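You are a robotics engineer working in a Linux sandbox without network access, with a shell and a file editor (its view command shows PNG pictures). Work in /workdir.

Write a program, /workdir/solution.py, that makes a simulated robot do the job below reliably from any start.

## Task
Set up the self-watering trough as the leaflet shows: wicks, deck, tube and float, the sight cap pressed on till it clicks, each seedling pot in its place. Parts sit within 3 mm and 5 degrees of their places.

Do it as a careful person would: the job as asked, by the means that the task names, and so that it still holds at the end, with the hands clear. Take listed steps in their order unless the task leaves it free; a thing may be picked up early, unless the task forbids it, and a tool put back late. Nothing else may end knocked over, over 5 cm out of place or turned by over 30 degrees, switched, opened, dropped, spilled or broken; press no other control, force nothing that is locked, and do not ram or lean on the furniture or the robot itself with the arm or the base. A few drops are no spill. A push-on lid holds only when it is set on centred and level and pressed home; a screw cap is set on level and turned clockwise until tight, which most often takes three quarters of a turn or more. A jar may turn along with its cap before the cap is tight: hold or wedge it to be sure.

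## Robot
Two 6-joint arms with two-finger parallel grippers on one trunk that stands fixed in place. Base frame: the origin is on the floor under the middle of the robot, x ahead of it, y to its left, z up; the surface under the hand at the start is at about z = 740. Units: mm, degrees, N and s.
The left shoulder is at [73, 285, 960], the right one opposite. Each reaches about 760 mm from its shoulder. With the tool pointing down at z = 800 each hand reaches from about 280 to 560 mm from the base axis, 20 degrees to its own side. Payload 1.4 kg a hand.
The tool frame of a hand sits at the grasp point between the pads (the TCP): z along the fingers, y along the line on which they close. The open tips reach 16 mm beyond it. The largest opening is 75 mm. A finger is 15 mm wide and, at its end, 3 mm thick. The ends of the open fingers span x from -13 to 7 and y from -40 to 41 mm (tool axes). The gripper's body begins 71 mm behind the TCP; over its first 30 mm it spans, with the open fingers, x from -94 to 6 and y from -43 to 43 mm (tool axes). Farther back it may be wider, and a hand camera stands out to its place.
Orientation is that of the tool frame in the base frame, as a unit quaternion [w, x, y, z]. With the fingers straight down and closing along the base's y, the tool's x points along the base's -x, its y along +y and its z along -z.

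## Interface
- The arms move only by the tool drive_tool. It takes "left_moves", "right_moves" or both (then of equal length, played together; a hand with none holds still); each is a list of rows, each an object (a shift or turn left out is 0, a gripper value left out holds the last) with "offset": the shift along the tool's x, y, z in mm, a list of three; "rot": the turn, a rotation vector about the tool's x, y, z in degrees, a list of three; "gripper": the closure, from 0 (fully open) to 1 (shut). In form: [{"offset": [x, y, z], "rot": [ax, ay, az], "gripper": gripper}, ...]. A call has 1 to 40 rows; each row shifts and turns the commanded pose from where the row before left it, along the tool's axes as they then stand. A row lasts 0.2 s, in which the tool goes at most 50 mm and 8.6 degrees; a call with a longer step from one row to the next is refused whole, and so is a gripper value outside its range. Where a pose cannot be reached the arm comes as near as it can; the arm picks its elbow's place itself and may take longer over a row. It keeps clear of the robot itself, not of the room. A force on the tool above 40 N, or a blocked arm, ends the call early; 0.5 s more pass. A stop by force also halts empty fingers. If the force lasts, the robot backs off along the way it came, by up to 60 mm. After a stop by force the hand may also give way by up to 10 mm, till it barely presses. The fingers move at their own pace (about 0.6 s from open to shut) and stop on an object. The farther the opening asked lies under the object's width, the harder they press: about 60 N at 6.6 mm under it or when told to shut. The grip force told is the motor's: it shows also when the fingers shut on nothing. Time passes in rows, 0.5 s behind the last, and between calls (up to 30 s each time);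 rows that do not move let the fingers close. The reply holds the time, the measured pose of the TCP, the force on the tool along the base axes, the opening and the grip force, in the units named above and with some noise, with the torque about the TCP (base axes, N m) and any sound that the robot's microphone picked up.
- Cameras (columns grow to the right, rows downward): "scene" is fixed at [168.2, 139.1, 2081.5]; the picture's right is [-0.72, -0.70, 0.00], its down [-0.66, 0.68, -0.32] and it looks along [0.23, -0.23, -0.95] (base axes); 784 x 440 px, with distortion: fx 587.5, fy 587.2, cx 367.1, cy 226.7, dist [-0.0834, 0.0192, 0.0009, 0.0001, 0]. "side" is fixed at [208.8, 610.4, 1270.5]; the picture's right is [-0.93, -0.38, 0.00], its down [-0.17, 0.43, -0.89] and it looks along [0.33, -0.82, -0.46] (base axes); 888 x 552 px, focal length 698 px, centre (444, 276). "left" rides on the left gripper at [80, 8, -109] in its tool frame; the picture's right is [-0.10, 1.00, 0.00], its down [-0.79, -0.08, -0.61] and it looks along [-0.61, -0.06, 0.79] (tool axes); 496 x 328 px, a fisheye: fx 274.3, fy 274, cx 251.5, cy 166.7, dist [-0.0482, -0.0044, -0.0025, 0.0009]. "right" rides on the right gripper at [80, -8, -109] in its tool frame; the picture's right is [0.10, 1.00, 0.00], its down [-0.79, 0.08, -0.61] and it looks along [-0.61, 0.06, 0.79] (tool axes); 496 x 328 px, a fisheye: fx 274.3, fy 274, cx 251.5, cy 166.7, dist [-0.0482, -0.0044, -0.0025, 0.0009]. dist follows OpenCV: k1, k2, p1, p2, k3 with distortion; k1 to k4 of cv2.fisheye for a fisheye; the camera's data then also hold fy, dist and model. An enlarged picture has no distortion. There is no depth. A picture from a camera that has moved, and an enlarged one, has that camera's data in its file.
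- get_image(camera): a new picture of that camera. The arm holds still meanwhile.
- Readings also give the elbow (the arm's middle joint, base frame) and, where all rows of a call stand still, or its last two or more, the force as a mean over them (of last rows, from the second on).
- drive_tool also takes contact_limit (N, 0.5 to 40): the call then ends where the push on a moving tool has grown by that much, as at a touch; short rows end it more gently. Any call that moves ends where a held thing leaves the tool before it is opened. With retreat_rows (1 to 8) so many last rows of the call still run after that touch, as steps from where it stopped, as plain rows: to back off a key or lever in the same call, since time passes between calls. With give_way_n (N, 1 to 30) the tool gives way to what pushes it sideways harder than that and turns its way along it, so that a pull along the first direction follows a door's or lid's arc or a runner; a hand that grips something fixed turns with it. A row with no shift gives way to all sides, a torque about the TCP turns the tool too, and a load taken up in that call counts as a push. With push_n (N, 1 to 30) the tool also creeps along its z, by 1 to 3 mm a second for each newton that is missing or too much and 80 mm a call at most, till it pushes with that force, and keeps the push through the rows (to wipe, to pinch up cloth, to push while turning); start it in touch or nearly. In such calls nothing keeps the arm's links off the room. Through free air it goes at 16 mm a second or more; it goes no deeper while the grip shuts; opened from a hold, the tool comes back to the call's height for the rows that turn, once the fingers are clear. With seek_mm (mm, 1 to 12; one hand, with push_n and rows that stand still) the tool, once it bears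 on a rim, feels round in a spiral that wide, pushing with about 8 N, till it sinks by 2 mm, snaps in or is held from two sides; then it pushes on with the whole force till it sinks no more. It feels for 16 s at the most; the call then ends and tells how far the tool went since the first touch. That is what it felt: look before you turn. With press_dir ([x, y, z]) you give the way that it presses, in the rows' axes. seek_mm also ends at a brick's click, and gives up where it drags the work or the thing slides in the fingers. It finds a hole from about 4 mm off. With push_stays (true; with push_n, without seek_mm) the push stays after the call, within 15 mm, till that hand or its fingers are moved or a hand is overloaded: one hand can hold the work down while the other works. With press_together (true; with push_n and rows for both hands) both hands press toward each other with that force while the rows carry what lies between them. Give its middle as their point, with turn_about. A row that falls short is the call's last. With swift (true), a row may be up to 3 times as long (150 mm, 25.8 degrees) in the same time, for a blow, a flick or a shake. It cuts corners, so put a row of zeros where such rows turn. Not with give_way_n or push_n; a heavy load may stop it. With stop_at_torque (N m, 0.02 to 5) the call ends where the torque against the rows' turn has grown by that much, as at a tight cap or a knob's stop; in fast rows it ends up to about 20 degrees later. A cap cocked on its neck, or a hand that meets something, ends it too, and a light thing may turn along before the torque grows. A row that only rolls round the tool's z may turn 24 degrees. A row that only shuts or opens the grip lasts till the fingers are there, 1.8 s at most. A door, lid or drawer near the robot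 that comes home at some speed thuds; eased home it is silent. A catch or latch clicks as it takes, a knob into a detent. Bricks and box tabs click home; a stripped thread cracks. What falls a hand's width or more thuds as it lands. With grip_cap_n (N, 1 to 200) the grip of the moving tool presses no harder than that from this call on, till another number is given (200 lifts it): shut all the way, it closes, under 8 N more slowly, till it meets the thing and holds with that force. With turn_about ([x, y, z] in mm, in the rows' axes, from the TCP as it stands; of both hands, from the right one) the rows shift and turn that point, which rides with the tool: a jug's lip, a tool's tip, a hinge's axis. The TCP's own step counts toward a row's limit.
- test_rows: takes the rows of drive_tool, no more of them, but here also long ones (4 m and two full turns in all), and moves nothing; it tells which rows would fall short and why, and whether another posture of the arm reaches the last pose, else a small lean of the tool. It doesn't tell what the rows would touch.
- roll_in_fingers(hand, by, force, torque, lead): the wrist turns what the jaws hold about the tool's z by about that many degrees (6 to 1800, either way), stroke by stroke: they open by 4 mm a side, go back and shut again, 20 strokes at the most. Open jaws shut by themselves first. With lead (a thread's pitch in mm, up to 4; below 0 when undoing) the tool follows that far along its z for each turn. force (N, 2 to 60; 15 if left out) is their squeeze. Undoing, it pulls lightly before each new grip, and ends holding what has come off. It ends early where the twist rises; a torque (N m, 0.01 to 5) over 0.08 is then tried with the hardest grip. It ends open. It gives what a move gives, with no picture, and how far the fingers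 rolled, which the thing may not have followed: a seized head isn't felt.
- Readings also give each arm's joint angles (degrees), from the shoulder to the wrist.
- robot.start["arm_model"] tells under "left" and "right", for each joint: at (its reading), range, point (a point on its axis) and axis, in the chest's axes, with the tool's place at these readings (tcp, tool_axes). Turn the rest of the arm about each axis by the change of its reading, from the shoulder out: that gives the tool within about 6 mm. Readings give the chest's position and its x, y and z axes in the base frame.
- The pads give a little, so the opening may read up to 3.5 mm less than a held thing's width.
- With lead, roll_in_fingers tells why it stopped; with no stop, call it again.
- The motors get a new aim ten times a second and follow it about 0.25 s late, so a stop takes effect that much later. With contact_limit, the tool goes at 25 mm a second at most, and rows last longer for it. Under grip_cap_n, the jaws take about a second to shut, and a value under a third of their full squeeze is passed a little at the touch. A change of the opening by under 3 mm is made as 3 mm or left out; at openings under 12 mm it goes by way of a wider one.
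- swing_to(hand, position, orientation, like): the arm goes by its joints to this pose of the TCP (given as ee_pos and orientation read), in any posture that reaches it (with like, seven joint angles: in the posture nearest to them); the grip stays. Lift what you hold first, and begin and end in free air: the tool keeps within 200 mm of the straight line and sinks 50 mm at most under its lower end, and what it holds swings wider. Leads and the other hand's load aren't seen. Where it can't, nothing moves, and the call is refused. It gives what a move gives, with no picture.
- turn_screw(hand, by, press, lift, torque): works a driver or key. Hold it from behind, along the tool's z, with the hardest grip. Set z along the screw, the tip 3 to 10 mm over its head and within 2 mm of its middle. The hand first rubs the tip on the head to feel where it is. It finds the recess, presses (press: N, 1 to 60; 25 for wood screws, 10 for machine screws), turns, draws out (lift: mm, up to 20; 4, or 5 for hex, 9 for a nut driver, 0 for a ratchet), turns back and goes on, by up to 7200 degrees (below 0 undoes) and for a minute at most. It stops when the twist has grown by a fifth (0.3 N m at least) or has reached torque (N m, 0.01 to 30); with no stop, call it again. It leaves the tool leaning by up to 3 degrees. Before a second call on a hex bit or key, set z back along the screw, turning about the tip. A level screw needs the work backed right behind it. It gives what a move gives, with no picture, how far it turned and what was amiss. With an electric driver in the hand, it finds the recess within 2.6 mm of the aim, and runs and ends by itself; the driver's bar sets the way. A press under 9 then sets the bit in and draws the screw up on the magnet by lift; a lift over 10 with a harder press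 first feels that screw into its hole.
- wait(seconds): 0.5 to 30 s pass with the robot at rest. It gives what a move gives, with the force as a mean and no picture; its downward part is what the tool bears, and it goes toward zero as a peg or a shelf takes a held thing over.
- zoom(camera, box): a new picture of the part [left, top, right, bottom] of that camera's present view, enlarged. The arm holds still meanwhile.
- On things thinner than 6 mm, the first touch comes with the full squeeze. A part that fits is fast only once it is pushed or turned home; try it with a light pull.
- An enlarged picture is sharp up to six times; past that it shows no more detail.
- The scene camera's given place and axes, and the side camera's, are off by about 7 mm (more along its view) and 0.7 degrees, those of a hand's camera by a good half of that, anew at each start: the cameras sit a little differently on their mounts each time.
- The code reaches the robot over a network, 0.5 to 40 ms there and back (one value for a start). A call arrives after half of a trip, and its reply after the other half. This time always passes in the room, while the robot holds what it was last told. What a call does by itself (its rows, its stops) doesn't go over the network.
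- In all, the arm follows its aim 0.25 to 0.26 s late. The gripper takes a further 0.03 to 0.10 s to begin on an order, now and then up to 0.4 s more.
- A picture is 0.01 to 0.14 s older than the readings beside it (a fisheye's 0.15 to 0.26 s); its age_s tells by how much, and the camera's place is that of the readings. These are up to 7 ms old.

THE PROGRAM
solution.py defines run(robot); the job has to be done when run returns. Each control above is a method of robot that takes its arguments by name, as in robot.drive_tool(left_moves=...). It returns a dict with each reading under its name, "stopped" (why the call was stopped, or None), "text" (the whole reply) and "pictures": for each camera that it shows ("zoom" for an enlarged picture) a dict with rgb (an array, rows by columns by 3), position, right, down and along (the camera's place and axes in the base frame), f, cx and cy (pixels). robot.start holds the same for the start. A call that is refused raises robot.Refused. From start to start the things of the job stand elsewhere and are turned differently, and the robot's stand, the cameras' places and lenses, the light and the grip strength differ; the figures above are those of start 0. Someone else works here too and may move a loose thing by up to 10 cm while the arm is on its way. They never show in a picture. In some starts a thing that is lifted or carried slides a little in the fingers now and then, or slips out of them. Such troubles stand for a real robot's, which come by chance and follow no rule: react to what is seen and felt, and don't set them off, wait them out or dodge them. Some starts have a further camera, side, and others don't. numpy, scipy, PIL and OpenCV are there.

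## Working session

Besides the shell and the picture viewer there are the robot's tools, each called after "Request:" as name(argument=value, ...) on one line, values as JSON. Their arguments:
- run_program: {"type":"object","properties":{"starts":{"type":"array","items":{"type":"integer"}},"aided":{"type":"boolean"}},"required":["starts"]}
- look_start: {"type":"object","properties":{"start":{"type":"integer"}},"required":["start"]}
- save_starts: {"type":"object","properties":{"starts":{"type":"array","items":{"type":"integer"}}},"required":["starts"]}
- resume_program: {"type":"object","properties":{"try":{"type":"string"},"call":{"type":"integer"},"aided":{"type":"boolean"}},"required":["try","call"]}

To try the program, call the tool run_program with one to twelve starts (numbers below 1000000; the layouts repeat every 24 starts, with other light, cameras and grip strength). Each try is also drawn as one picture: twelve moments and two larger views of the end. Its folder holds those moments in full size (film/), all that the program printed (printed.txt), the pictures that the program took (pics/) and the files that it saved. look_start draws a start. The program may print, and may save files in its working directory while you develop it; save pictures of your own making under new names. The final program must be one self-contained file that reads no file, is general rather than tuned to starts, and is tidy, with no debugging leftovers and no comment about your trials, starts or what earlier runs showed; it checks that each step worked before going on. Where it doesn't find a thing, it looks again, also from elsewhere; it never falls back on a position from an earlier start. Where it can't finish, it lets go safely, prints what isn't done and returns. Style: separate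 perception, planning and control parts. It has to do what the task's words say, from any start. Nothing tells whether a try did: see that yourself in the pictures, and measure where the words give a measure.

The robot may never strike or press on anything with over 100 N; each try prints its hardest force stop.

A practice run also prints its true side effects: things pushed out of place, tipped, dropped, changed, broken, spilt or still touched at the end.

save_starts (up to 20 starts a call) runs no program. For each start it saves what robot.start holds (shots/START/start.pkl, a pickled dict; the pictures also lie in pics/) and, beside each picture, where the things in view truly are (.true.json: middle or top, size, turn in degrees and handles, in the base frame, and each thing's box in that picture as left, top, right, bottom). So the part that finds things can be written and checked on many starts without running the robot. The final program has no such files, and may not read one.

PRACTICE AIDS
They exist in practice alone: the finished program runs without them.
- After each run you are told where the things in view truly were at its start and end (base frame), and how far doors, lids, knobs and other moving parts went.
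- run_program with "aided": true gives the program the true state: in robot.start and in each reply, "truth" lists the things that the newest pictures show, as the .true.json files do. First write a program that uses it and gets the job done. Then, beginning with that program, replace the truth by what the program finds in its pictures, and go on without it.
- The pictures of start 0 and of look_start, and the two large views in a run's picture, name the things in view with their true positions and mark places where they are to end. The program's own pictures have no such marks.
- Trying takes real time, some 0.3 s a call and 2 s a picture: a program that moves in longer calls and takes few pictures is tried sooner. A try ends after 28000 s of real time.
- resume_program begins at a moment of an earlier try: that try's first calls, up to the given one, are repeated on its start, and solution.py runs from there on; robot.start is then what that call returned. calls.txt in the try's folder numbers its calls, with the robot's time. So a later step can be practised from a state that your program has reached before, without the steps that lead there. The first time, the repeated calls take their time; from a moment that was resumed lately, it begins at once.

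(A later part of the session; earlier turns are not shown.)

View /workdir/v/a.png

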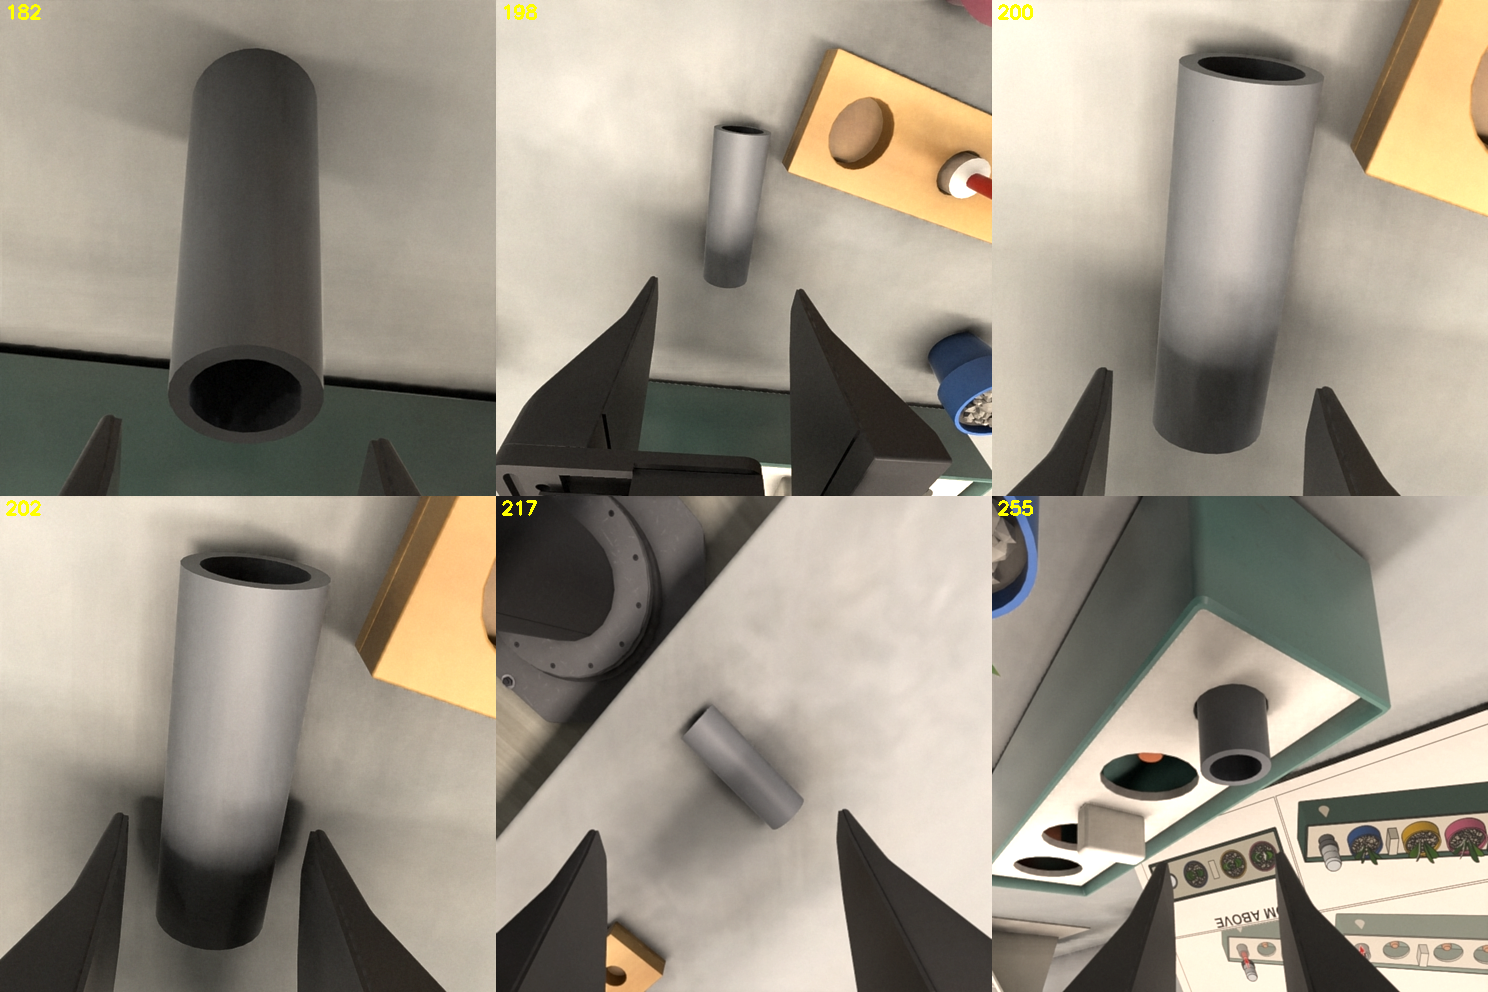

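```bash
cd /workdir/dev; cat ed.py; cat > e_tmp.py <<'EOF'
from ed import *
sub('e_survey.py','''        self.refuted = []          # places where it seemed to be, but wasn't
        self.sighted = self.rechecked = False      # a hand has seen it where it is; a hand has missed it once
        self.concealed = False                     # the scene camera doesn't show it
''','''        self.last_seen = None      # where a hand last saw or held it before it got lost
        self.refuted = []          # (place, weight) where it seemed to be, but wasn't
        self.sighted = False       # a hand has seen it where it is
        self.rechecked = False     # a hand has missed it once
        self.concealed = False     # the scene camera doesn't show it
''')
sub('e_survey.py','''        """Keeps the last known pose only as a place to begin the search."""
        self.put(None, self.pose, variances(1, 1))
''','''        """Keeps the last known pose only as a place to begin the search."""
        if self.sighted:
            self.last_seen = self.middle
        self.put(None, self.pose, variances(1, 1))
''')
sub('e_survey.py','''        T = inv(tool.pose) @ self.pose
        pads =''','''        T = inv(tool.pose) @ self.pose
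        if self.kind.reversible and (grasp.pose @ T)[2, 2] < 0:
            T = T @ frame(about(0, 180), self.kind.height * UP)
        pads =''')
sub('e_survey.py','''            near, within = near + (290, 0, 0), 300
''','''            near, within = near + (290, 0, 0), 300
        elif thing.last_seen is not None:
            near, within = thing.last_seen, 330
''')
sub('f_plan.py','''        known = [(*t.middle[:2], TABLE) for t in (thing, self.bench.trough) if t.middle[2] > TABLE]
        first = np.array(known[0] if known else grid.mean(0))
        ends = [apply(self.bench.trough.pose, (x, 0, 0)) for x in (-60, 60) if self.bench.trough.state == "loose"]
''','''        ends = [apply(self.bench.trough.pose, (x, 0, 0)) for x in (-60, 60) if self.bench.trough.state == "loose"]
        first = np.mean(ends or grid, axis=0) if thing.last_seen is None else np.r_[thing.last_seen[:2], TABLE]
''')
between('i_handle.py','    def register(self, hand):','    def search(self, thing, seats=()):','''    def look_from(self, hand, pose, thing):
        """Looks a thing over from a pose; a hand that hasn't seen anything yet also measures its fingers there."""
        self.travel(hand, pose, FULL_GAP)
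        if not hand.registered:
            self.eyes.find_fingers(hand)
        return self.look_over(hand, thing)

    def sight(self, hands, thing):
        """Makes sure from a safe height that a loose thing is where it is thought to be.

        Each hand first looks at the trough, which shows where its camera truly is.
        """
        trough = self.bench.trough
        for hand, pose in self.planner.viewpoints(hands, thing.corners, 260, thing)[:2]:
            if not hand.registered and thing is not trough:
                for _, over_trough in self.planner.viewpoints([hand], trough.corners, 260, trough)[:1]:
                    self.look_from(hand, over_trough, trough)
            if self.look_from(hand, pose, thing):
                return
        thing.refute(0 if thing.sighted else 1)
        raise Trouble(f"the {thing.kind.name} isn't where it was")

''')
sub('i_handle.py','''        self.set_down(hand, site)

    # ---- inserting
''','''        self.set_down(hand, site)

    def let_go(self, hand):
        """Lowers the held part right where it is till it touches something, and opens the fingers."""
        thing = hand.held
        hand.go(shifted(hand.pose, (TABLE - thing.corners[:, 2].min()) * UP), step=4, touching=True, contact_limit=8)
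        thing.lose()
        self.release(hand, Site(thing.pose))

    # ---- inserting
''')
between('i_handle.py','    def press(self, hand, seat):','    def insert(self, hand, site):','''    def press(self, hand, seat):
        """Presses the cap down, harder each time, till it clicks."""
        for force in (14, 20, 26, 32):
            pose = self.hold_over(hand, seat, seat.height(hand.held))
            hand.bear([(pose, -f * UP) for f in (3, force, force, 0)], hand.held.local[:3, 3])
            self.look_in(hand, seat)
            self.cap_clicked = hand.clicked
            if self.cap_clicked:
                return
        if seat.height(hand.held) > 2:
            raise Trouble("the sight cap doesn't go home")

''')
sub('i_handle.py','''        self.bench, self.eyes, self.planner, self.hands = bench, eyes, planner, hands

    # ---- travelling''','''        self.bench, self.eyes, self.planner, self.hands = bench, eyes, planner, hands
        self.cap_clicked = False

    # ---- travelling''')
sub('i_handle.py','''        if thing.kind is not CAP:      # its click has shown that it is home
''','''        if not (thing.kind is CAP and self.cap_clicked):
''')
between('j_job.py','    def advance(self):','def run(robot):','''    def advance(self):
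        """Does what is to be done next."""
        if not self.surveyed:
            self.survey()
        holders, steps = [hand for hand in self.hands if hand.held], self.open_steps()
        if holders:
            self.deliver(holders[0])
        elif self.bench.trough.state == "lost" or not self.bench.trough.sighted:
            self.find_trough()
        elif steps:
            self.fetch(*steps[0])
        else:
            self.handler.review([*self.bench.pots.values(), self.bench.cap])
            self.reviewed = True

    def attempt(self, action, *arguments):
        """Tells whether the action went without trouble; after trouble the table has to be surveyed again."""
        try:
            action(*arguments)
        except self.failures as trouble:
            print("Trouble:", trouble)
            self.surveyed = False
            return False
        return True

    def work(self):
        patience, fewest = self.PATIENCE, np.inf
        while patience > 0 and not self.reviewed:
            patience -= 1 if self.attempt(self.advance) else 4
            left = sum(len(seats) for _, seats in self.open_steps())
            if left < fewest:
                patience, fewest = self.PATIENCE, left

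    def finish(self):
        """Lets go of what is still held, draws the hands back and tells how the job stands."""
        for hand in self.hands:
            for way in (self.handler.put_aside, self.handler.let_go):
                if hand.held:
                    self.attempt(way, hand)
            self.attempt(self.handler.park, hand)
        left = [thing.kind.name for things, _ in self.open_steps() for thing in things]
        if self.bench.cap.state == "seated" and not self.handler.cap_clicked:
            left.append("the sight cap is on, but didn't click")
        print("Not done: " + ", ".join(left) if left else "The trough is set up.")


''')
sub('j_job.py','self.hop, self.surveyed, self.deliveries = None, False, 0','self.hop, self.deliveries = None, 0\n        self.surveyed = self.reviewed = False')
EOF
python3 e_tmp.py; cd ..; python3 dev/build.py dev/log.py; cat src/a_geometry.py
```

```text
def sub(p,a,b):
    p='/workdir/'+p; s=open(p).read(); assert s.count(a)==1,(p,a,s.count(a)); open(p,'w').write(s.replace(a,b))
def between(p,a,b,new):
    p='/workdir/'+p; s=open(p).read(); i=s.index(a); j=s.index(b,i) if b else len(s); open(p,'w').write(s[:i]+new+s[j:])
"""Sets up the self-watering trough: wicks, deck, tube, float, sight cap and seedling pots.

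Units are mm, N and s; angles are in degrees where they are named, in radians inside twists.
The file has five parts: geometry and part models, perception, planning, control, and the job.
"""
import functools
import itertools
import re

import cv2
import numpy as np
from scipy import ndimage
from scipy.spatial import ConvexHull
from scipy.spatial.transform import Rotation

# ======================================================================================
# Geometry
# ======================================================================================

UP = np.array([0.0, 0.0, 1.0])
DEG = np.pi / 180


def unit(v):
    v = np.asarray(v, float)
    return v / np.maximum(np.linalg.norm(v, axis=-1, keepdims=True), 1e-12)


def rot(v):
    """Rotation matrix of a rotation vector (radians)."""
    return cv2.Rodrigues(np.asarray(v, float))[0]


def about(axis, angle):
    """Rotation matrices about the x (0), y (1) or z (2) axis for an array of angles."""
    angle = np.asarray(angle, float) * DEG
    i, j = (axis + 1) % 3, (axis + 2) % 3
    R = np.zeros(angle.shape + (3, 3))
    R[..., axis, axis] = 1
    R[..., i, i] = R[..., j, j] = np.cos(angle)
    R[..., j, i], R[..., i, j] = np.sin(angle), -np.sin(angle)
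    return R


def rotvec(R):
    return Rotation.from_matrix(R).as_rotvec()


def frame(R=None, t=(0, 0, 0)):
    """A pose, or an array of poses, as 4 x 4 matrices."""
    R, t = np.eye(3) if R is None else R, np.asarray(t, float)
    T = np.zeros(np.broadcast_shapes(R.shape[:-2], t.shape[:-1]) + (4, 4))
    T[..., :3, :3], T[..., :3, 3], T[..., 3, 3] = R, t, 1
    return T


def inv(T):
    return frame(T[:3, :3].T, -T[:3, :3].T @ T[:3, 3])


def apply(T, X):
    return np.asarray(X, float) @ T[:3, :3].T + T[:3, 3]


def shifted(T, d):
    """The pose T moved by d along the axes that it is given in."""
    return frame(T[..., :3, :3], T[..., :3, 3] + d)


def twisted(T, d):
    """The pose T shifted by d[:3] and turned by d[3:], both along its own axes."""
    return T @ frame(rot(d[3:]), d[:3])


def twist_between(A, B):
    D = inv(A) @ B
    return np.r_[D[:3, 3], rotvec(D[:3, :3])]


def adjoint(T):
    """Takes a twist along the axes of T to the axes of the frame that T is given in."""
    R = T[:3, :3]
    return np.block([[R, np.cross(T[:3, 3], R.T).T], [np.zeros((3, 3)), R]])


def variances(shift, turn):
    """Covariance of a twist from its standard deviations in mm and degrees."""
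    return np.diag(np.r_[np.broadcast_to(shift, 3), np.broadcast_to(turn, 3) * DEG] ** 2)


def level_variances(T, shift, turn):
    """The same for deviations along the base's axes, as a twist of the pose T."""
    R = np.kron(np.eye(2), T[:3, :3].T)
    return R @ variances(shift, turn) @ R.T


def blend(A, B, s):
    return twisted(A, s * twist_between(A, B))


def flat_pose(x, y, z, yaw=0.0):
    return frame(about(2, yaw), (x, y, z))


def heading(v):
    return np.arctan2(v[1], v[0]) / DEG


def direction(angle):
    return np.array([np.cos(angle * DEG), np.sin(angle * DEG), 0.0])


def wrap(angle):
    return (angle + 180) % 360 - 180


def angle_between(a, b):
    return np.arccos(np.clip(unit(a) @ unit(b), -1, 1)) / DEG


def turn_onto(a, b):
    """The smallest rotation that takes direction a to direction b."""
    return rot(unit(np.cross(a, b)) * angle_between(a, b) * DEG)


def tool_rotation(azimuth, tilt):
    """Fingers down and closing level; the hand's camera faces `azimuth`, the tips lean that way by `tilt`."""
    return about(2, azimuth) @ about(1, -np.asarray(tilt)) @ np.diag([-1.0, 1.0, -1.0])


def hull(points):
    """Planes (outward normal, offset) of the convex hull of the points."""
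    return np.unique(np.round(ConvexHull(points).equations, 5), axis=0)


def box(xs, ys, zs):
    return hull(list(itertools.product(xs, ys, zs)))


def ring_points(r, z, x=0.0, n=20):
    a = np.arange(n) * 2 * np.pi / n
    return np.c_[x + r * np.cos(a), r * np.sin(a), np.full(n, z)]


def drum(r0, z0, r1, z1, x=0.0):
    return hull(np.vstack([ring_points(r0, z0, x), ring_points(r1, z1, x)]))


def ray_span(planes, start, step, grow):
    """Where the rays start + s * step enter and leave a convex solid that is grown by `grow`."""
    gap = grow - (start @ planes[:, :3].T + planes[:, 3])
    rate = step @ planes[:, :3].T
    rate = np.where(np.abs(rate) < 1e-9, 1e-9, rate)
    s = gap / rate
    return np.where(rate < 0, s, -np.inf).max(1), np.where(rate > 0, s, np.inf).min(1)


class Arm:
    """Kinematics of one arm. Joint angles turn the same way for both arms here."""

    SHOULDER, UPPER, FORE, WRIST = (20, 0, 0), (0, 0, 264), (245, 0, 60), (0, 0, -74)
    TOOL = np.array([44.0, 0.0, 166.3])
    FLIP = np.diag([-1.0, 1.0, -1.0])
    STIFFNESS = np.array([80e3, 80e3, 80e3, 10e3, 10e3, 10e3]) * DEG      # N mm for a degree

    def __init__(self, model, chest):
        self.base = np.array([*model["point"][0][:2], model["point"][1][2]]) + chest
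        self.sign = np.sign(model["axis"][0][2])
        self.limits = self.read_limits = np.sort([self.angles(end) for end in np.array(model["range"]).T], axis=0)

    def angles(self, reading):
        q = np.asarray(reading, float)[[0, 1, 3, 4, 5, 6]] - (0, 0, 0, 0, 90, 0)
        return q * (self.sign, 1, 1, 1, self.sign, self.sign)

    def chain(self, q):
        """The tool's pose, and a point and the axis of each joint."""
        turn = about(2, q[..., 0])
        pitch = turn @ about(1, q[..., 1] + q[..., 2] + q[..., 3] - 180)
        shoulder = self.base + turn @ self.SHOULDER
        elbow = shoulder + turn @ about(1, q[..., 1]) @ self.UPPER
        bend = elbow + turn @ about(1, q[..., 1] + q[..., 2] - 90) @ self.FORE
        wrist = bend + pitch @ self.WRIST
        R = pitch @ about(0, -q[..., 4]) @ about(2, -q[..., 5]) @ self.FLIP
        points = [np.broadcast_to(self.base, wrist.shape), shoulder, elbow, bend, wrist, wrist]
        axes = [turn[..., 2], turn[..., 1], turn[..., 1], turn[..., 1], -pitch[..., 0], R[..., 2]]
        return frame(R, wrist + R @ self.TOOL), np.stack(points, -2), np.stack(axes, -2)

    def pose(self, q):
        return self.chain(np.asarray(q, float))[0]

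    def jacobian(self, q):
        """The tool's twist, along its own axes, for a degree of each joint."""
        T, points, axes = self.chain(q)
        return np.vstack([T[:3, :3].T @ np.cross(axes, T[:3, 3] - points).T, T[:3, :3].T @ axes.T]) * DEG

    def solve(self, T):
        """Joint angles for tool poses, and how many degrees they keep from the limits (below 0: out of reach)."""
        R = T[..., :3, :3]
        wrist = T[..., :3, 3] - R @ self.TOOL - self.base
        q1 = np.arctan2(wrist[..., 1], wrist[..., 0]) / DEG
        M = about(2, -q1) @ R @ self.FLIP
        pitch = np.arctan2(M[..., 0, 2], M[..., 2, 2]) / DEG
        q5 = np.arcsin(np.clip(M[..., 1, 2], -1, 1)) / DEG
        q6 = -np.arctan2(M[..., 1, 0], M[..., 1, 1]) / DEG
        link = about(1, pitch) @ self.WRIST
        r = np.hypot(wrist[..., 0], wrist[..., 1]) - self.SHOULDER[0] - link[..., 0]
        z = wrist[..., 2] - link[..., 2]
        upper, fore, span = self.UPPER[2], np.linalg.norm(self.FORE), np.hypot(r, z)
        bent = np.arccos(np.clip((span ** 2 - upper ** 2 - fore ** 2) / (2 * upper * fore), -1, 1))
        q2 = (np.arctan2(r, z) - np.arctan2(fore * np.sin(bent), upper + fore * np.cos(bent))) / DEG
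        q3 = (bent + np.arctan2(self.FORE[2], self.FORE[0])) / DEG
        q = np.stack([q1, q2, q3, pitch + 180 - q2 - q3, q5, q6], -1)
        slack = np.minimum(q - self.limits[0], self.limits[1] - q).min(-1)
        return q, np.minimum(slack, (upper + fore - span - 3) / 2)


class Shape:
    """A rigid thing: convex solids with holes, and the edges by which it is seen.

    An edge's cue is a weighting of log red, green and blue that is higher on the edge's
    `inside`; a cue of zeros stands for a change of any kind. An edge with a `facing`
    counts only for cameras on that side of it.
    """

    def __init__(self):
        self.solids = []
        self.cones = []
        self.edges = np.zeros((0, 15))
        self.centre, self.radius = np.zeros(3), 0.0

    def solid(self, planes, *holes):
        self.solids.append((planes, holes))
        return self

    def bound(self, centre, radius):
        self.centre, self.radius = np.array(centre, float), radius
        return self

    def _add(self, points, *rest):
        parts = [np.broadcast_to(np.asarray(a, float), points.shape) for a in (points, *rest)]
        self.edges = np.vstack([self.edges, np.hstack(parts)])

    def line(self, a, b, inside, cue, step=6.0, facing=(0, 0, 0)):
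        a, b = np.array(a, float), np.array(b, float)
        n = max(2, int(round(np.linalg.norm(b - a) / step)))
        self._add(a + np.outer((np.arange(n) + 0.5) / n, b - a), unit(b - a), inside, cue, facing)

    def rectangle(self, hx, hy, z, inside, cue, step=6.0, facing=(0, 0)):
        """A level rectangle; `inside` and `facing` are given as (outward, upward)."""
        for out, half, spacing in (((0, hy, 0), (hx, 0, 0), step), ((hx, 0, 0), (0, hy, 0), step / 2)):
            for middle in (np.array(out), -np.array(out)):
                sides = [unit(middle) * v[0] + UP * v[1] for v in (inside, facing)]
                self.line(middle - half + UP * z, middle + half + UP * z, sides[0], cue, spacing, sides[1])

    def circle(self, r, z, inside, cue, x=0.0, n=24, facing=(0, 0)):
        """A level circle; `inside` and `facing` are given as (outward, upward)."""
        out = ring_points(1.0, 0.0, n=n)
        self._add(out * r + (x, 0, z), np.cross(UP, out), out * inside[0] + UP * inside[1], cue,
                  out * facing[0] + UP * facing[1])

    def turned(self, profile, cue, *holes):
        """A body of revolution with the (radius, height) corners given from below, seen by its outline."""
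        corners = np.array([(0, profile[0][1]), *profile, (0, profile[-1][1])], float)
        runs = unit(np.diff(corners, axis=0))
        normals = runs[:, ::-1] * (1, -1)
        for (r0, z0), (r1, z1) in zip(profile, profile[1:]):
            if z1 > z0:
                self.solid(drum(r0, z0, r1, z1), *holes)
                self.cones.append((r0, z0, r1, z1, np.array(cue, float), int(np.clip((z1 - z0) / 2, 1, 14))))
        for (r, z), below, above, run in zip(profile, normals, normals[1:], runs[1:]):
            if below @ run < 0:
                for away in (below, above):
                    self.circle(r, z, -below - above, cue, n=int(np.clip(3 * r, 24, 48)), facing=-away)
        return self

    def edges_from(self, eye):
        """Edge samples as rows (point, tangent, inside, cue) for a camera at `eye`."""
        rows = [self.edges[((eye - self.edges[:, :3]) * self.edges[:, 12:]).sum(1) >= 0, :12]]
        for r0, z0, r1, z1, cue, n in self.cones:
            slope = (r1 - r0) / (z1 - z0)
            c = (r0 + slope * (eye[2] - z0)) / max(np.hypot(eye[0], eye[1]), 1e-6)
            if abs(c) >= 0.98:
                continue
            s = (np.arange(n)[:, None] + 0.5) / n
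            for side in (1, -1):
                out = direction(heading(eye) + side * np.arccos(c) / DEG)
                points = out * (r0 + s * (r1 - r0)) + UP * (z0 + s * (z1 - z0))
                rows.append(np.hstack([points, np.tile(np.r_[unit(out * slope + UP), -out, cue], (n, 1))]))
        return np.vstack(rows)

    def hides(self, points, eye, grow):
        """Which of the points the shape hides from the eye (both in the shape's frame)."""
        step = eye - points
        s = np.clip(((self.centre - points) * step).sum(1) / (step * step).sum(1), 0, 1)
        near = np.linalg.norm(points + s[:, None] * step - self.centre, axis=1) < self.radius + max(grow, 0)
        hidden = np.zeros(len(points), bool)
        for planes, holes in self.solids:
            k = np.flatnonzero(near & ~hidden)
            if not len(k):
                break
            a, b = ray_span(planes, points[k], step[k], grow)
            a, b = np.maximum(a, 0), np.minimum(b, 1)
            hit = a < b
            for hole in holes:
                c, d = ray_span(hole, points[k], step[k], -grow)
                hit &= (c > a) | (d < b)
            hidden[k] = hit
        return hidden

Traceback (most recent call last):
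  File "/workdir/dev/e_tmp.py", line 2, in <module>
    sub('e_survey.py','''        self.refuted = []          # places where it seemed to be, but wasn't
    ~~~^^^^^^^^^^^^^^^^^^^^^^^^^^^^^^^^^^^^^^^^^^^^^^^^^^^^^^^^^^^^^^^^^^^^^^^^^^^^^^^^^^^^^^^^^^^^^^^
  File "/workdir/dev/ed.py", line 2, in sub
    p='/workdir/'+p; s=open(p).read(); assert s.count(a)==1,(p,a,s.count(a)); open(p,'w').write(s.replace(a,b))
                       ~~~~^^^
FileNotFoundError: [Errno 2] No such file or directory: '/workdir/e_survey.py'
```

```bash
cd /workdir/dev; sed -i "s#'/workdir/'+p#'/workdir/src/'+p.replace('src/','')#g" ed.py; python3 e_tmp.py; cat > e_tmp.py <<'EOF'
from ed import *
sub('e_survey.py','''        self.refuted.append((self.middle, weight))
''','''        self.refuted.append((self.middle, weight))
        self.sighted &= not weight
''')
EOF
python3 e_tmp.py; cd ..; python3 dev/build.py dev/log.py; cat src/c_edges.py src/d_belief.py
```

```text
# ======================================================================================
# Perception: fitting a shape's edges to a picture
# ======================================================================================

class View:
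    """An enlarged (pinhole) picture and the pose of its camera as the robot tells it."""

    def __init__(self, picture):
        self.rgb = np.asarray(picture["rgb"])
        self.f, self.centre = picture["f"], np.array([picture["cx"], picture["cy"]]) - 0.5
        self.told = camera_pose(picture)
        self.size = np.array(self.rgb.shape[1::-1])
        self.log = np.log(self.rgb.astype(np.float32) + 20)
        self._slopes = {}

    def project(self, X):
        return self.centre + self.f * X[..., :2] / np.maximum(X[..., 2:], 1.0)

    def rays(self, pixels):
        pixels = np.asarray(pixels, float)
        return np.concatenate([(pixels - self.centre) / self.f, np.ones(pixels.shape[:-1] + (1,))], -1)

    def holds(self, pixels, border=3):
        return ((pixels >= border) & (pixels <= self.size - 1 - border)).all(-1)

    def slopes(self, blur):
        """Gradients of the log colours, scaled so that a step gives its height."""
        if blur not in self._slopes:
            soft = cv2.GaussianBlur(self.log, (0, 0), blur)
            gain = np.sqrt(2 * np.pi * (blur ** 2 + 0.8)) / 8
            self._slopes[blur] = [cv2.Sobel(soft, -1, dx, 1 - dx, scale=gain) for dx in (1, 0)]
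        return self._slopes[blur]

    def response(self, pixels, normals, cues, blur):
        """The strength of the expected edge at the pixels; the last axes run over the edge samples."""
        at = np.ascontiguousarray(pixels, np.float32).reshape(-1, len(normals), 2)
        gx, gy = (cv2.remap(g, at, None, cv2.INTER_LINEAR) for g in self.slopes(blur))
        n, cues = normals.astype(np.float32), cues.astype(np.float32)
        across = gx * n[:, :1] + gy * n[:, 1:]
        along = gy * n[:, :1] - gx * n[:, 1:]
        signed = np.einsum("mnc,nc->mn", across, cues) - 0.6 * np.abs(np.einsum("mnc,nc->mn", along, cues))
        free = ~cues.any(1)
        if free.any():
            power = [np.sqrt(np.einsum("mnc,mnc->mn", g[:, free], g[:, free]) / 3) for g in (across, along)]
            signed[:, free] = power[0] - 0.8 * power[1]
        return signed


def camera_pose(picture):
    axes = np.array([picture[k] for k in ("right", "down", "along")], float).T
    return frame(Rotation.from_matrix(axes).as_matrix(), picture["position"])


class Samples:
    """The visible edge samples of a shape at the pose T (in the camera's frame)."""

    def __init__(self, view, shape, T, screens):
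        eye = inv(T)[:3, 3]
        rows = shape.edges_from(eye)
        X = apply(T, rows[:, :3])
        keep = (X[:, 2] > 20) & view.holds(view.project(X))
        keep[keep] = ~shape.hides(rows[keep, :3], eye, -0.25)
        unscreened = keep.sum()
        for other, pose, grow in screens:
            back = inv(pose)
            keep[keep] = ~other.hides(apply(back, X[keep]), back[:3, 3], grow)
        self.seen = keep.sum() / max(unscreened, 1)
        rows, X = rows[keep], X[keep]
        pixels = view.project(X)
        tangent = view.project(X + 0.1 * rows[:, 3:6] @ T[:3, :3].T) - pixels
        normals = unit(tangent[:, ::-1] * (1, -1))
        inside = ((view.project(X + 0.1 * unit(rows[:, 6:9]) @ T[:3, :3].T) - pixels) * normals).sum(1)
        scale = 0.1 * view.f / X[:, 2]
        clear = (np.abs(inside) > 0.12 * scale) & (np.linalg.norm(tangent, axis=1) > 0.1 * scale)
        self.points, self.cues, self.pixels = rows[clear, :3], rows[clear, 9:], pixels[clear]
        self.normals = (normals * np.sign(inside)[:, None])[clear]
        X = X[clear]
        self.scale = view.f / X[:, 2]
        moves = [np.broadcast_to(a, X.shape) for a in T[:3, :3].T]
        moves += [np.cross(a, X - T[:3, 3]) for a in T[:3, :3].T]
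        moves = np.stack(moves, -1)
        self.jacobian = (moves[:, :2] - (X[:, :2] / X[:, 2:])[:, :, None] * moves[:, 2:]) * self.scale[:, None, None]

    def __len__(self):
        return len(self.points)


class Fit:
    """A shape's pose in a picture: the twist from `pose` that the edges ask for is inv(info) @ pull."""

    def __init__(self, pose, info, pull, samples, found, score):
        self.pose, self.info, self.pull = pose, info, pull
        self.count, self.seen = len(samples), samples.seen      # edge samples, and the share that nothing screens
        self.found, self.score = found, score                   # the share that lies on edges, and how well

    def blurred(self, covariance):
        """The same fit, trusted no further than this covariance."""
        soften = np.linalg.inv(np.eye(6) + self.info @ covariance)
        self.info, self.pull = soften @ self.info, soften @ self.pull
        return self

    def surprise(self, T, covariance):
        """The squared distance, in standard deviations, from an expected pose."""
        pull = self.info @ twist_between(T, self.pose) + self.pull
        step = np.linalg.solve(np.eye(6) + self.info @ covariance, pull)
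        return step @ covariance @ step


def saturate(response):
    return response / (np.abs(response) + 0.15)


def search_poses(view, shape, T, root, screens, rng):
    """Annealed random search round T; `root` is the square root of the twist's covariance."""
    samples = Samples(view, shape, T, screens)
    if len(samples) < 8:
        return []
    some = rng.permutation(len(samples))[:140]
    points, normals, cues = samples.points[some], samples.normals[some], samples.cues[some]
    spread = np.sqrt(np.mean(np.sum((samples.jacobian[some] @ root) ** 2, axis=(1, 2))))
    if spread < 1.5:
        return []
    extent = np.linalg.norm(samples.pixels.std(0))
    _, gains, axes = np.linalg.svd((samples.jacobian[some] @ root).reshape(-1, 6), full_matrices=False)
    gains = gains / np.sqrt(len(some))
    blurs = [b for b in (12, 8, 5, 3, 2) if b <= max(2, min(spread / 1.5, extent / 4))]
    z = rng.standard_normal((int(np.clip(60 * (spread / blurs[0]) ** 2, 1000, 6000)), 6)) * 1.3
    z[0] = 0
    for blur in blurs[:1] + blurs + [2]:
        d = z @ root.T
        local = points @ Rotation.from_rotvec(d[:, 3:]).as_matrix().transpose(0, 2, 1) + d[:, None, :3]
        score = saturate(view.response(view.project(apply(T, local)), normals, cues, blur)).mean(1)
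        order = np.argsort(0.004 * (z ** 2).sum(1) - score)
        best = z[order[:40]]
        jitter = np.minimum(0.5, 0.7 * blur / np.maximum(gains, 1e-6))
        z = np.vstack([best, np.repeat(best, 20, 0) + (rng.standard_normal((800, 6)) * jitter) @ axes])
    chosen = []
    for candidate in best:
        if all(np.linalg.norm(gains * (axes @ (candidate - c))) > 2.0 for c in chosen):
            chosen.append(candidate)
    return [twisted(T, root @ c) for c in chosen[:3]]


def edge_offsets(view, samples, reach):
    """For each sample the offset (px) along its normal to the likeliest edge, and that edge's strength."""
    steps = np.arange(-reach, reach + 0.25, 0.5)
    at = samples.pixels + steps[:, None, None] * samples.normals
    tangents = samples.normals[:, ::-1] * (1, -1)
    profile = sum(view.response(at + s * tangents, samples.normals, samples.cues, 0.8) for s in (-1.5, 0, 1.5)) / 3
    peak = np.zeros(profile.shape, bool)
    peak[1:-1] = (profile[1:-1] >= profile[:-2]) & (profile[1:-1] > profile[2:])
    worth = np.where(peak, profile, 0) * np.exp(-1.5 * (steps / reach) ** 2)[:, None]
    k, n = np.clip(worth.argmax(0), 1, len(steps) - 2), np.arange(len(samples))
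    before, top, after = profile[k - 1, n], profile[k, n], profile[k + 1, n]
    fraction = np.clip((after - before) / np.maximum(2 * (2 * top - before - after), 1e-6), -0.5, 0.5)
    return steps[k] + 0.5 * fraction, np.where(peak[k, n], np.maximum(top, 0), 0)


def refine_pose(view, shape, T, prior, prior_info, screens):
    """Robust least squares on the edges, from the pose T on. Edges of one cue share an unknown bias."""
    for reach in (6, 4, 3, 3):
        samples = Samples(view, shape, T, screens)
        if len(samples) < 8:
            return None
        offsets, strength = edge_offsets(view, samples, reach)
        group = np.unique(samples.cues @ (1, 2, 4), return_inverse=True)[1]
        A = np.c_[np.einsum("ni,nik->nk", samples.normals, samples.jacobian), np.eye(group.max() + 1)[group]]
        noise = np.hypot(0.35, 0.12 * samples.scale)
        trust = np.clip((strength - 0.03) / 0.08, 0, 1)
        known = np.eye(A.shape[1]) / (0.8 * noise.mean()) ** 2
        known[:6, :6] = prior_info
        back, d = np.r_[twist_between(T, prior), np.zeros(A.shape[1] - 6)], np.zeros(A.shape[1])
        for width in (reach / 1.5, reach / 2.5, reach / 3.5, reach / 3.5):
            weight = trust / noise ** 2 / (1 + ((offsets - A @ d) / np.maximum(width, 1.5 * noise)) ** 2) ** 2
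            weight *= min(1.0, 40 / len(samples))
            info = A.T @ (A * weight[:, None])
            d = np.linalg.solve(info + known, A.T @ (weight * offsets) + known @ back)
        T, left = twisted(T, d[:6]), offsets - A @ d
    close = np.exp(-0.5 * (left / (2 * noise)) ** 2)
    found = float(np.mean((np.abs(left) < 2.5 * noise) & (trust > 0.4)))
    back = twist_between(T, prior)
    score = float(np.mean(close * saturate(strength))) - 0.002 * back @ prior_info @ back
    info = info[:6, :6] - info[:6, 6:] @ np.linalg.solve((info + known)[6:, 6:], info[6:, :6])
    return Fit(T, info, A[:, :6].T @ (weight * left), samples, found, score)


def fit_shape(view, shape, T, covariance, screens=()):
    """The best fit of a shape that is expected at T (camera frame) with this covariance of its twist."""
    covariance = covariance + np.diag([1e-4] * 3 + [1e-8] * 3)
    root, prior_info = np.linalg.cholesky(covariance), np.linalg.inv(covariance)
    starts = [T] + search_poses(view, shape, T, root, screens, np.random.default_rng(0))
    fits = [refine_pose(view, shape, start, T, prior_info, screens) for start in starts]
    return max((f for f in fits if f), key=lambda f: f.score, default=None)


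# ======================================================================================
# Perception: one joint estimate of where the parts, the cameras and the hands truly are
# ======================================================================================

class Belief:
    """The covariance of all estimated frames, as in an extended Kalman filter."""

    def __init__(self):
        self.P = np.zeros((0, 0))
        self.nodes = []

    def add(self, node, covariance):
        n = len(self.P)
        node.at = slice(n, n + len(covariance))
        self.P = np.pad(self.P, (0, len(covariance)))
        self.P[node.at, node.at] = covariance
        self.nodes.append(node)

    def relation(self, viewer, node):
        """The node's pose in the viewer's frame, and how its twist depends on the state."""
        T = inv(viewer.pose) @ node.pose
        return T, node.jacobian() - adjoint(inv(T)) @ viewer.jacobian()

    def expect(self, viewer, node):
        T, G = self.relation(viewer, node)
        return T, G @ self.P @ G.T

    def update(self, viewer, node, fit):
        total = np.zeros(len(self.P))
        for _ in range(3):
            T, G = self.relation(viewer, node)
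            gain = self.P @ G.T @ np.linalg.inv(np.eye(6) + fit.info @ G @ self.P @ G.T)
            step = gain @ (fit.info @ (twist_between(T, fit.pose) + G @ total) + fit.pull) - total
            total += step
            for other in self.nodes:
                other.correct(step[other.at])
        self.P -= gain @ fit.info @ G @ self.P
        self.P = (self.P + self.P.T) / 2


class Node:
    """An uncertain frame that rides on its parent (None: the base frame)."""

    def __init__(self, belief, parent, local, covariance):
        self.belief, self.parent, self.local = belief, parent, local
        belief.add(self, covariance)

    @property
    def pose(self):
        return self.parent.pose @ self.local if self.parent else self.local

    def jacobian(self):
        J = adjoint(inv(self.local)) @ self.parent.jacobian() if self.parent else np.zeros((6, len(self.belief.P)))
        J[:, self.at] = np.eye(6)
        return J

    def correct(self, step):
        self.local = twisted(self.local, step)

    def put(self, parent, local, covariance):
        """Start the estimate afresh."""
        self.parent, self.local = parent, local
        self.belief.P[self.at, :] = self.belief.P[:, self.at] = 0
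        self.doubt(covariance)

    def doubt(self, covariance):
        self.belief.P[self.at, self.at] += covariance


class ToolNode:
    """A hand's true tool frame: the readings plus a lasting offset and a changing play in each joint."""

    OFFSET = np.array([1.2, 1.5, 1.5, 2.0, 2.0, 2.0])
    PLAY = np.array([0.2, 0.15, 0.2, 0.4, 0.4, 0.5])

    def __init__(self, belief, arm, told, q):
        self.belief, self.arm, self.told, self.q = belief, arm, told, q
        self.state = np.zeros(12)
        belief.add(self, np.diag(np.r_[self.OFFSET, self.PLAY] ** 2))

    @property
    def error(self):
        return self.state[:6] + self.state[6:]

    @property
    def pose(self):
        return self.told @ inv(self.arm.pose(self.q)) @ self.arm.pose(self.q + self.error)

    def jacobian(self):
        J = np.zeros((6, len(self.belief.P)))
        J[:, self.at] = np.tile(self.arm.jacobian(self.q + self.error), 2)
        return J

    def correct(self, step):
        self.state += step

    def moved(self, told, q):
        travel = np.abs(q - self.q)
        keep = np.r_[np.ones(6), np.exp(-(travel + 0.1 * travel.max() + 0.05) / 1.5)]
        drift = np.minimum(travel.max(), 30) / 30 * (0.25 * self.PLAY) ** 2
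        P = self.belief.P
        P[self.at, :] *= keep[:, None]
        P[:, self.at] *= keep
        P[self.at, self.at] += np.diag(np.r_[drift, (1 - keep[6:] ** 2) * self.PLAY ** 2])
        self.state *= keep
        self.told, self.q = told, q
        self.arm.limits = self.arm.read_limits + self.error

    def told_for(self, pose):
        """What the readings will be when the tool truly is at this pose."""
        q = self.arm.solve(pose)[0]
        return pose @ inv(self.arm.pose(q)) @ self.arm.pose(q - self.error)


class Camera(Node):
    """A camera, with the lens of its plain picture for aiming enlarged ones."""

    def __init__(self, robot, name, belief, tool=None):
        self.robot, self.name, self.lens = robot, name, robot.start["pictures"][name]
        self.size = np.array(np.shape(self.lens["rgb"])[1::-1])
        self.mount = inv(tool.told) @ camera_pose(self.lens) if tool else camera_pose(self.lens)
        spread = variances((3, 3, 5.5), 0.3) if tool else variances((7, 7, 12), 0.7)
        super().__init__(belief, tool, self.mount, spread)

    def lens_pixels(self, X):
        """Where points (camera frame) lie in the plain picture."""
        k, r = self.lens.get("dist", np.zeros(4)), np.maximum(np.hypot(X[:, 0], X[:, 1]), 1e-9)
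        a = np.arctan2(r, X[:, 2]) if self.lens.get("model") == "fisheye" else r / X[:, 2]
        a = a * (1 + k[0] * a ** 2 + k[1] * a ** 4)
        return self.lens["f"] * X[:, :2] * (a / r)[:, None] + (self.lens["cx"], self.lens["cy"])

    def zoom(self, low, high):
        low = np.clip(low, 0, self.size - 40)
        high = np.clip(high, low + 40, self.size)
        reply = self.robot.zoom(camera=self.name, box=[int(v) for v in (*low, *high)])
        view = View(reply["pictures"]["zoom"])
        if self.parent:
            self.parent.told = view.told @ inv(self.mount)
        return view

    def look_at(self, points, margin):
        """An enlarged picture of these points (base frame) and `margin` mm round them."""
        X = apply(inv(self.pose), points)
        X = np.vstack([X + margin * np.array(d) for d in ((1, 0, 0), (-1, 0, 0), (0, 1, 0), (0, -1, 0))])
        X[:, 2] = np.maximum(X[:, 2], np.abs(X[:, :2]).max(1) / 1.3)
        pixels = self.lens_pixels(X)
        return self.zoom(pixels.min(0), pixels.max(0))
```

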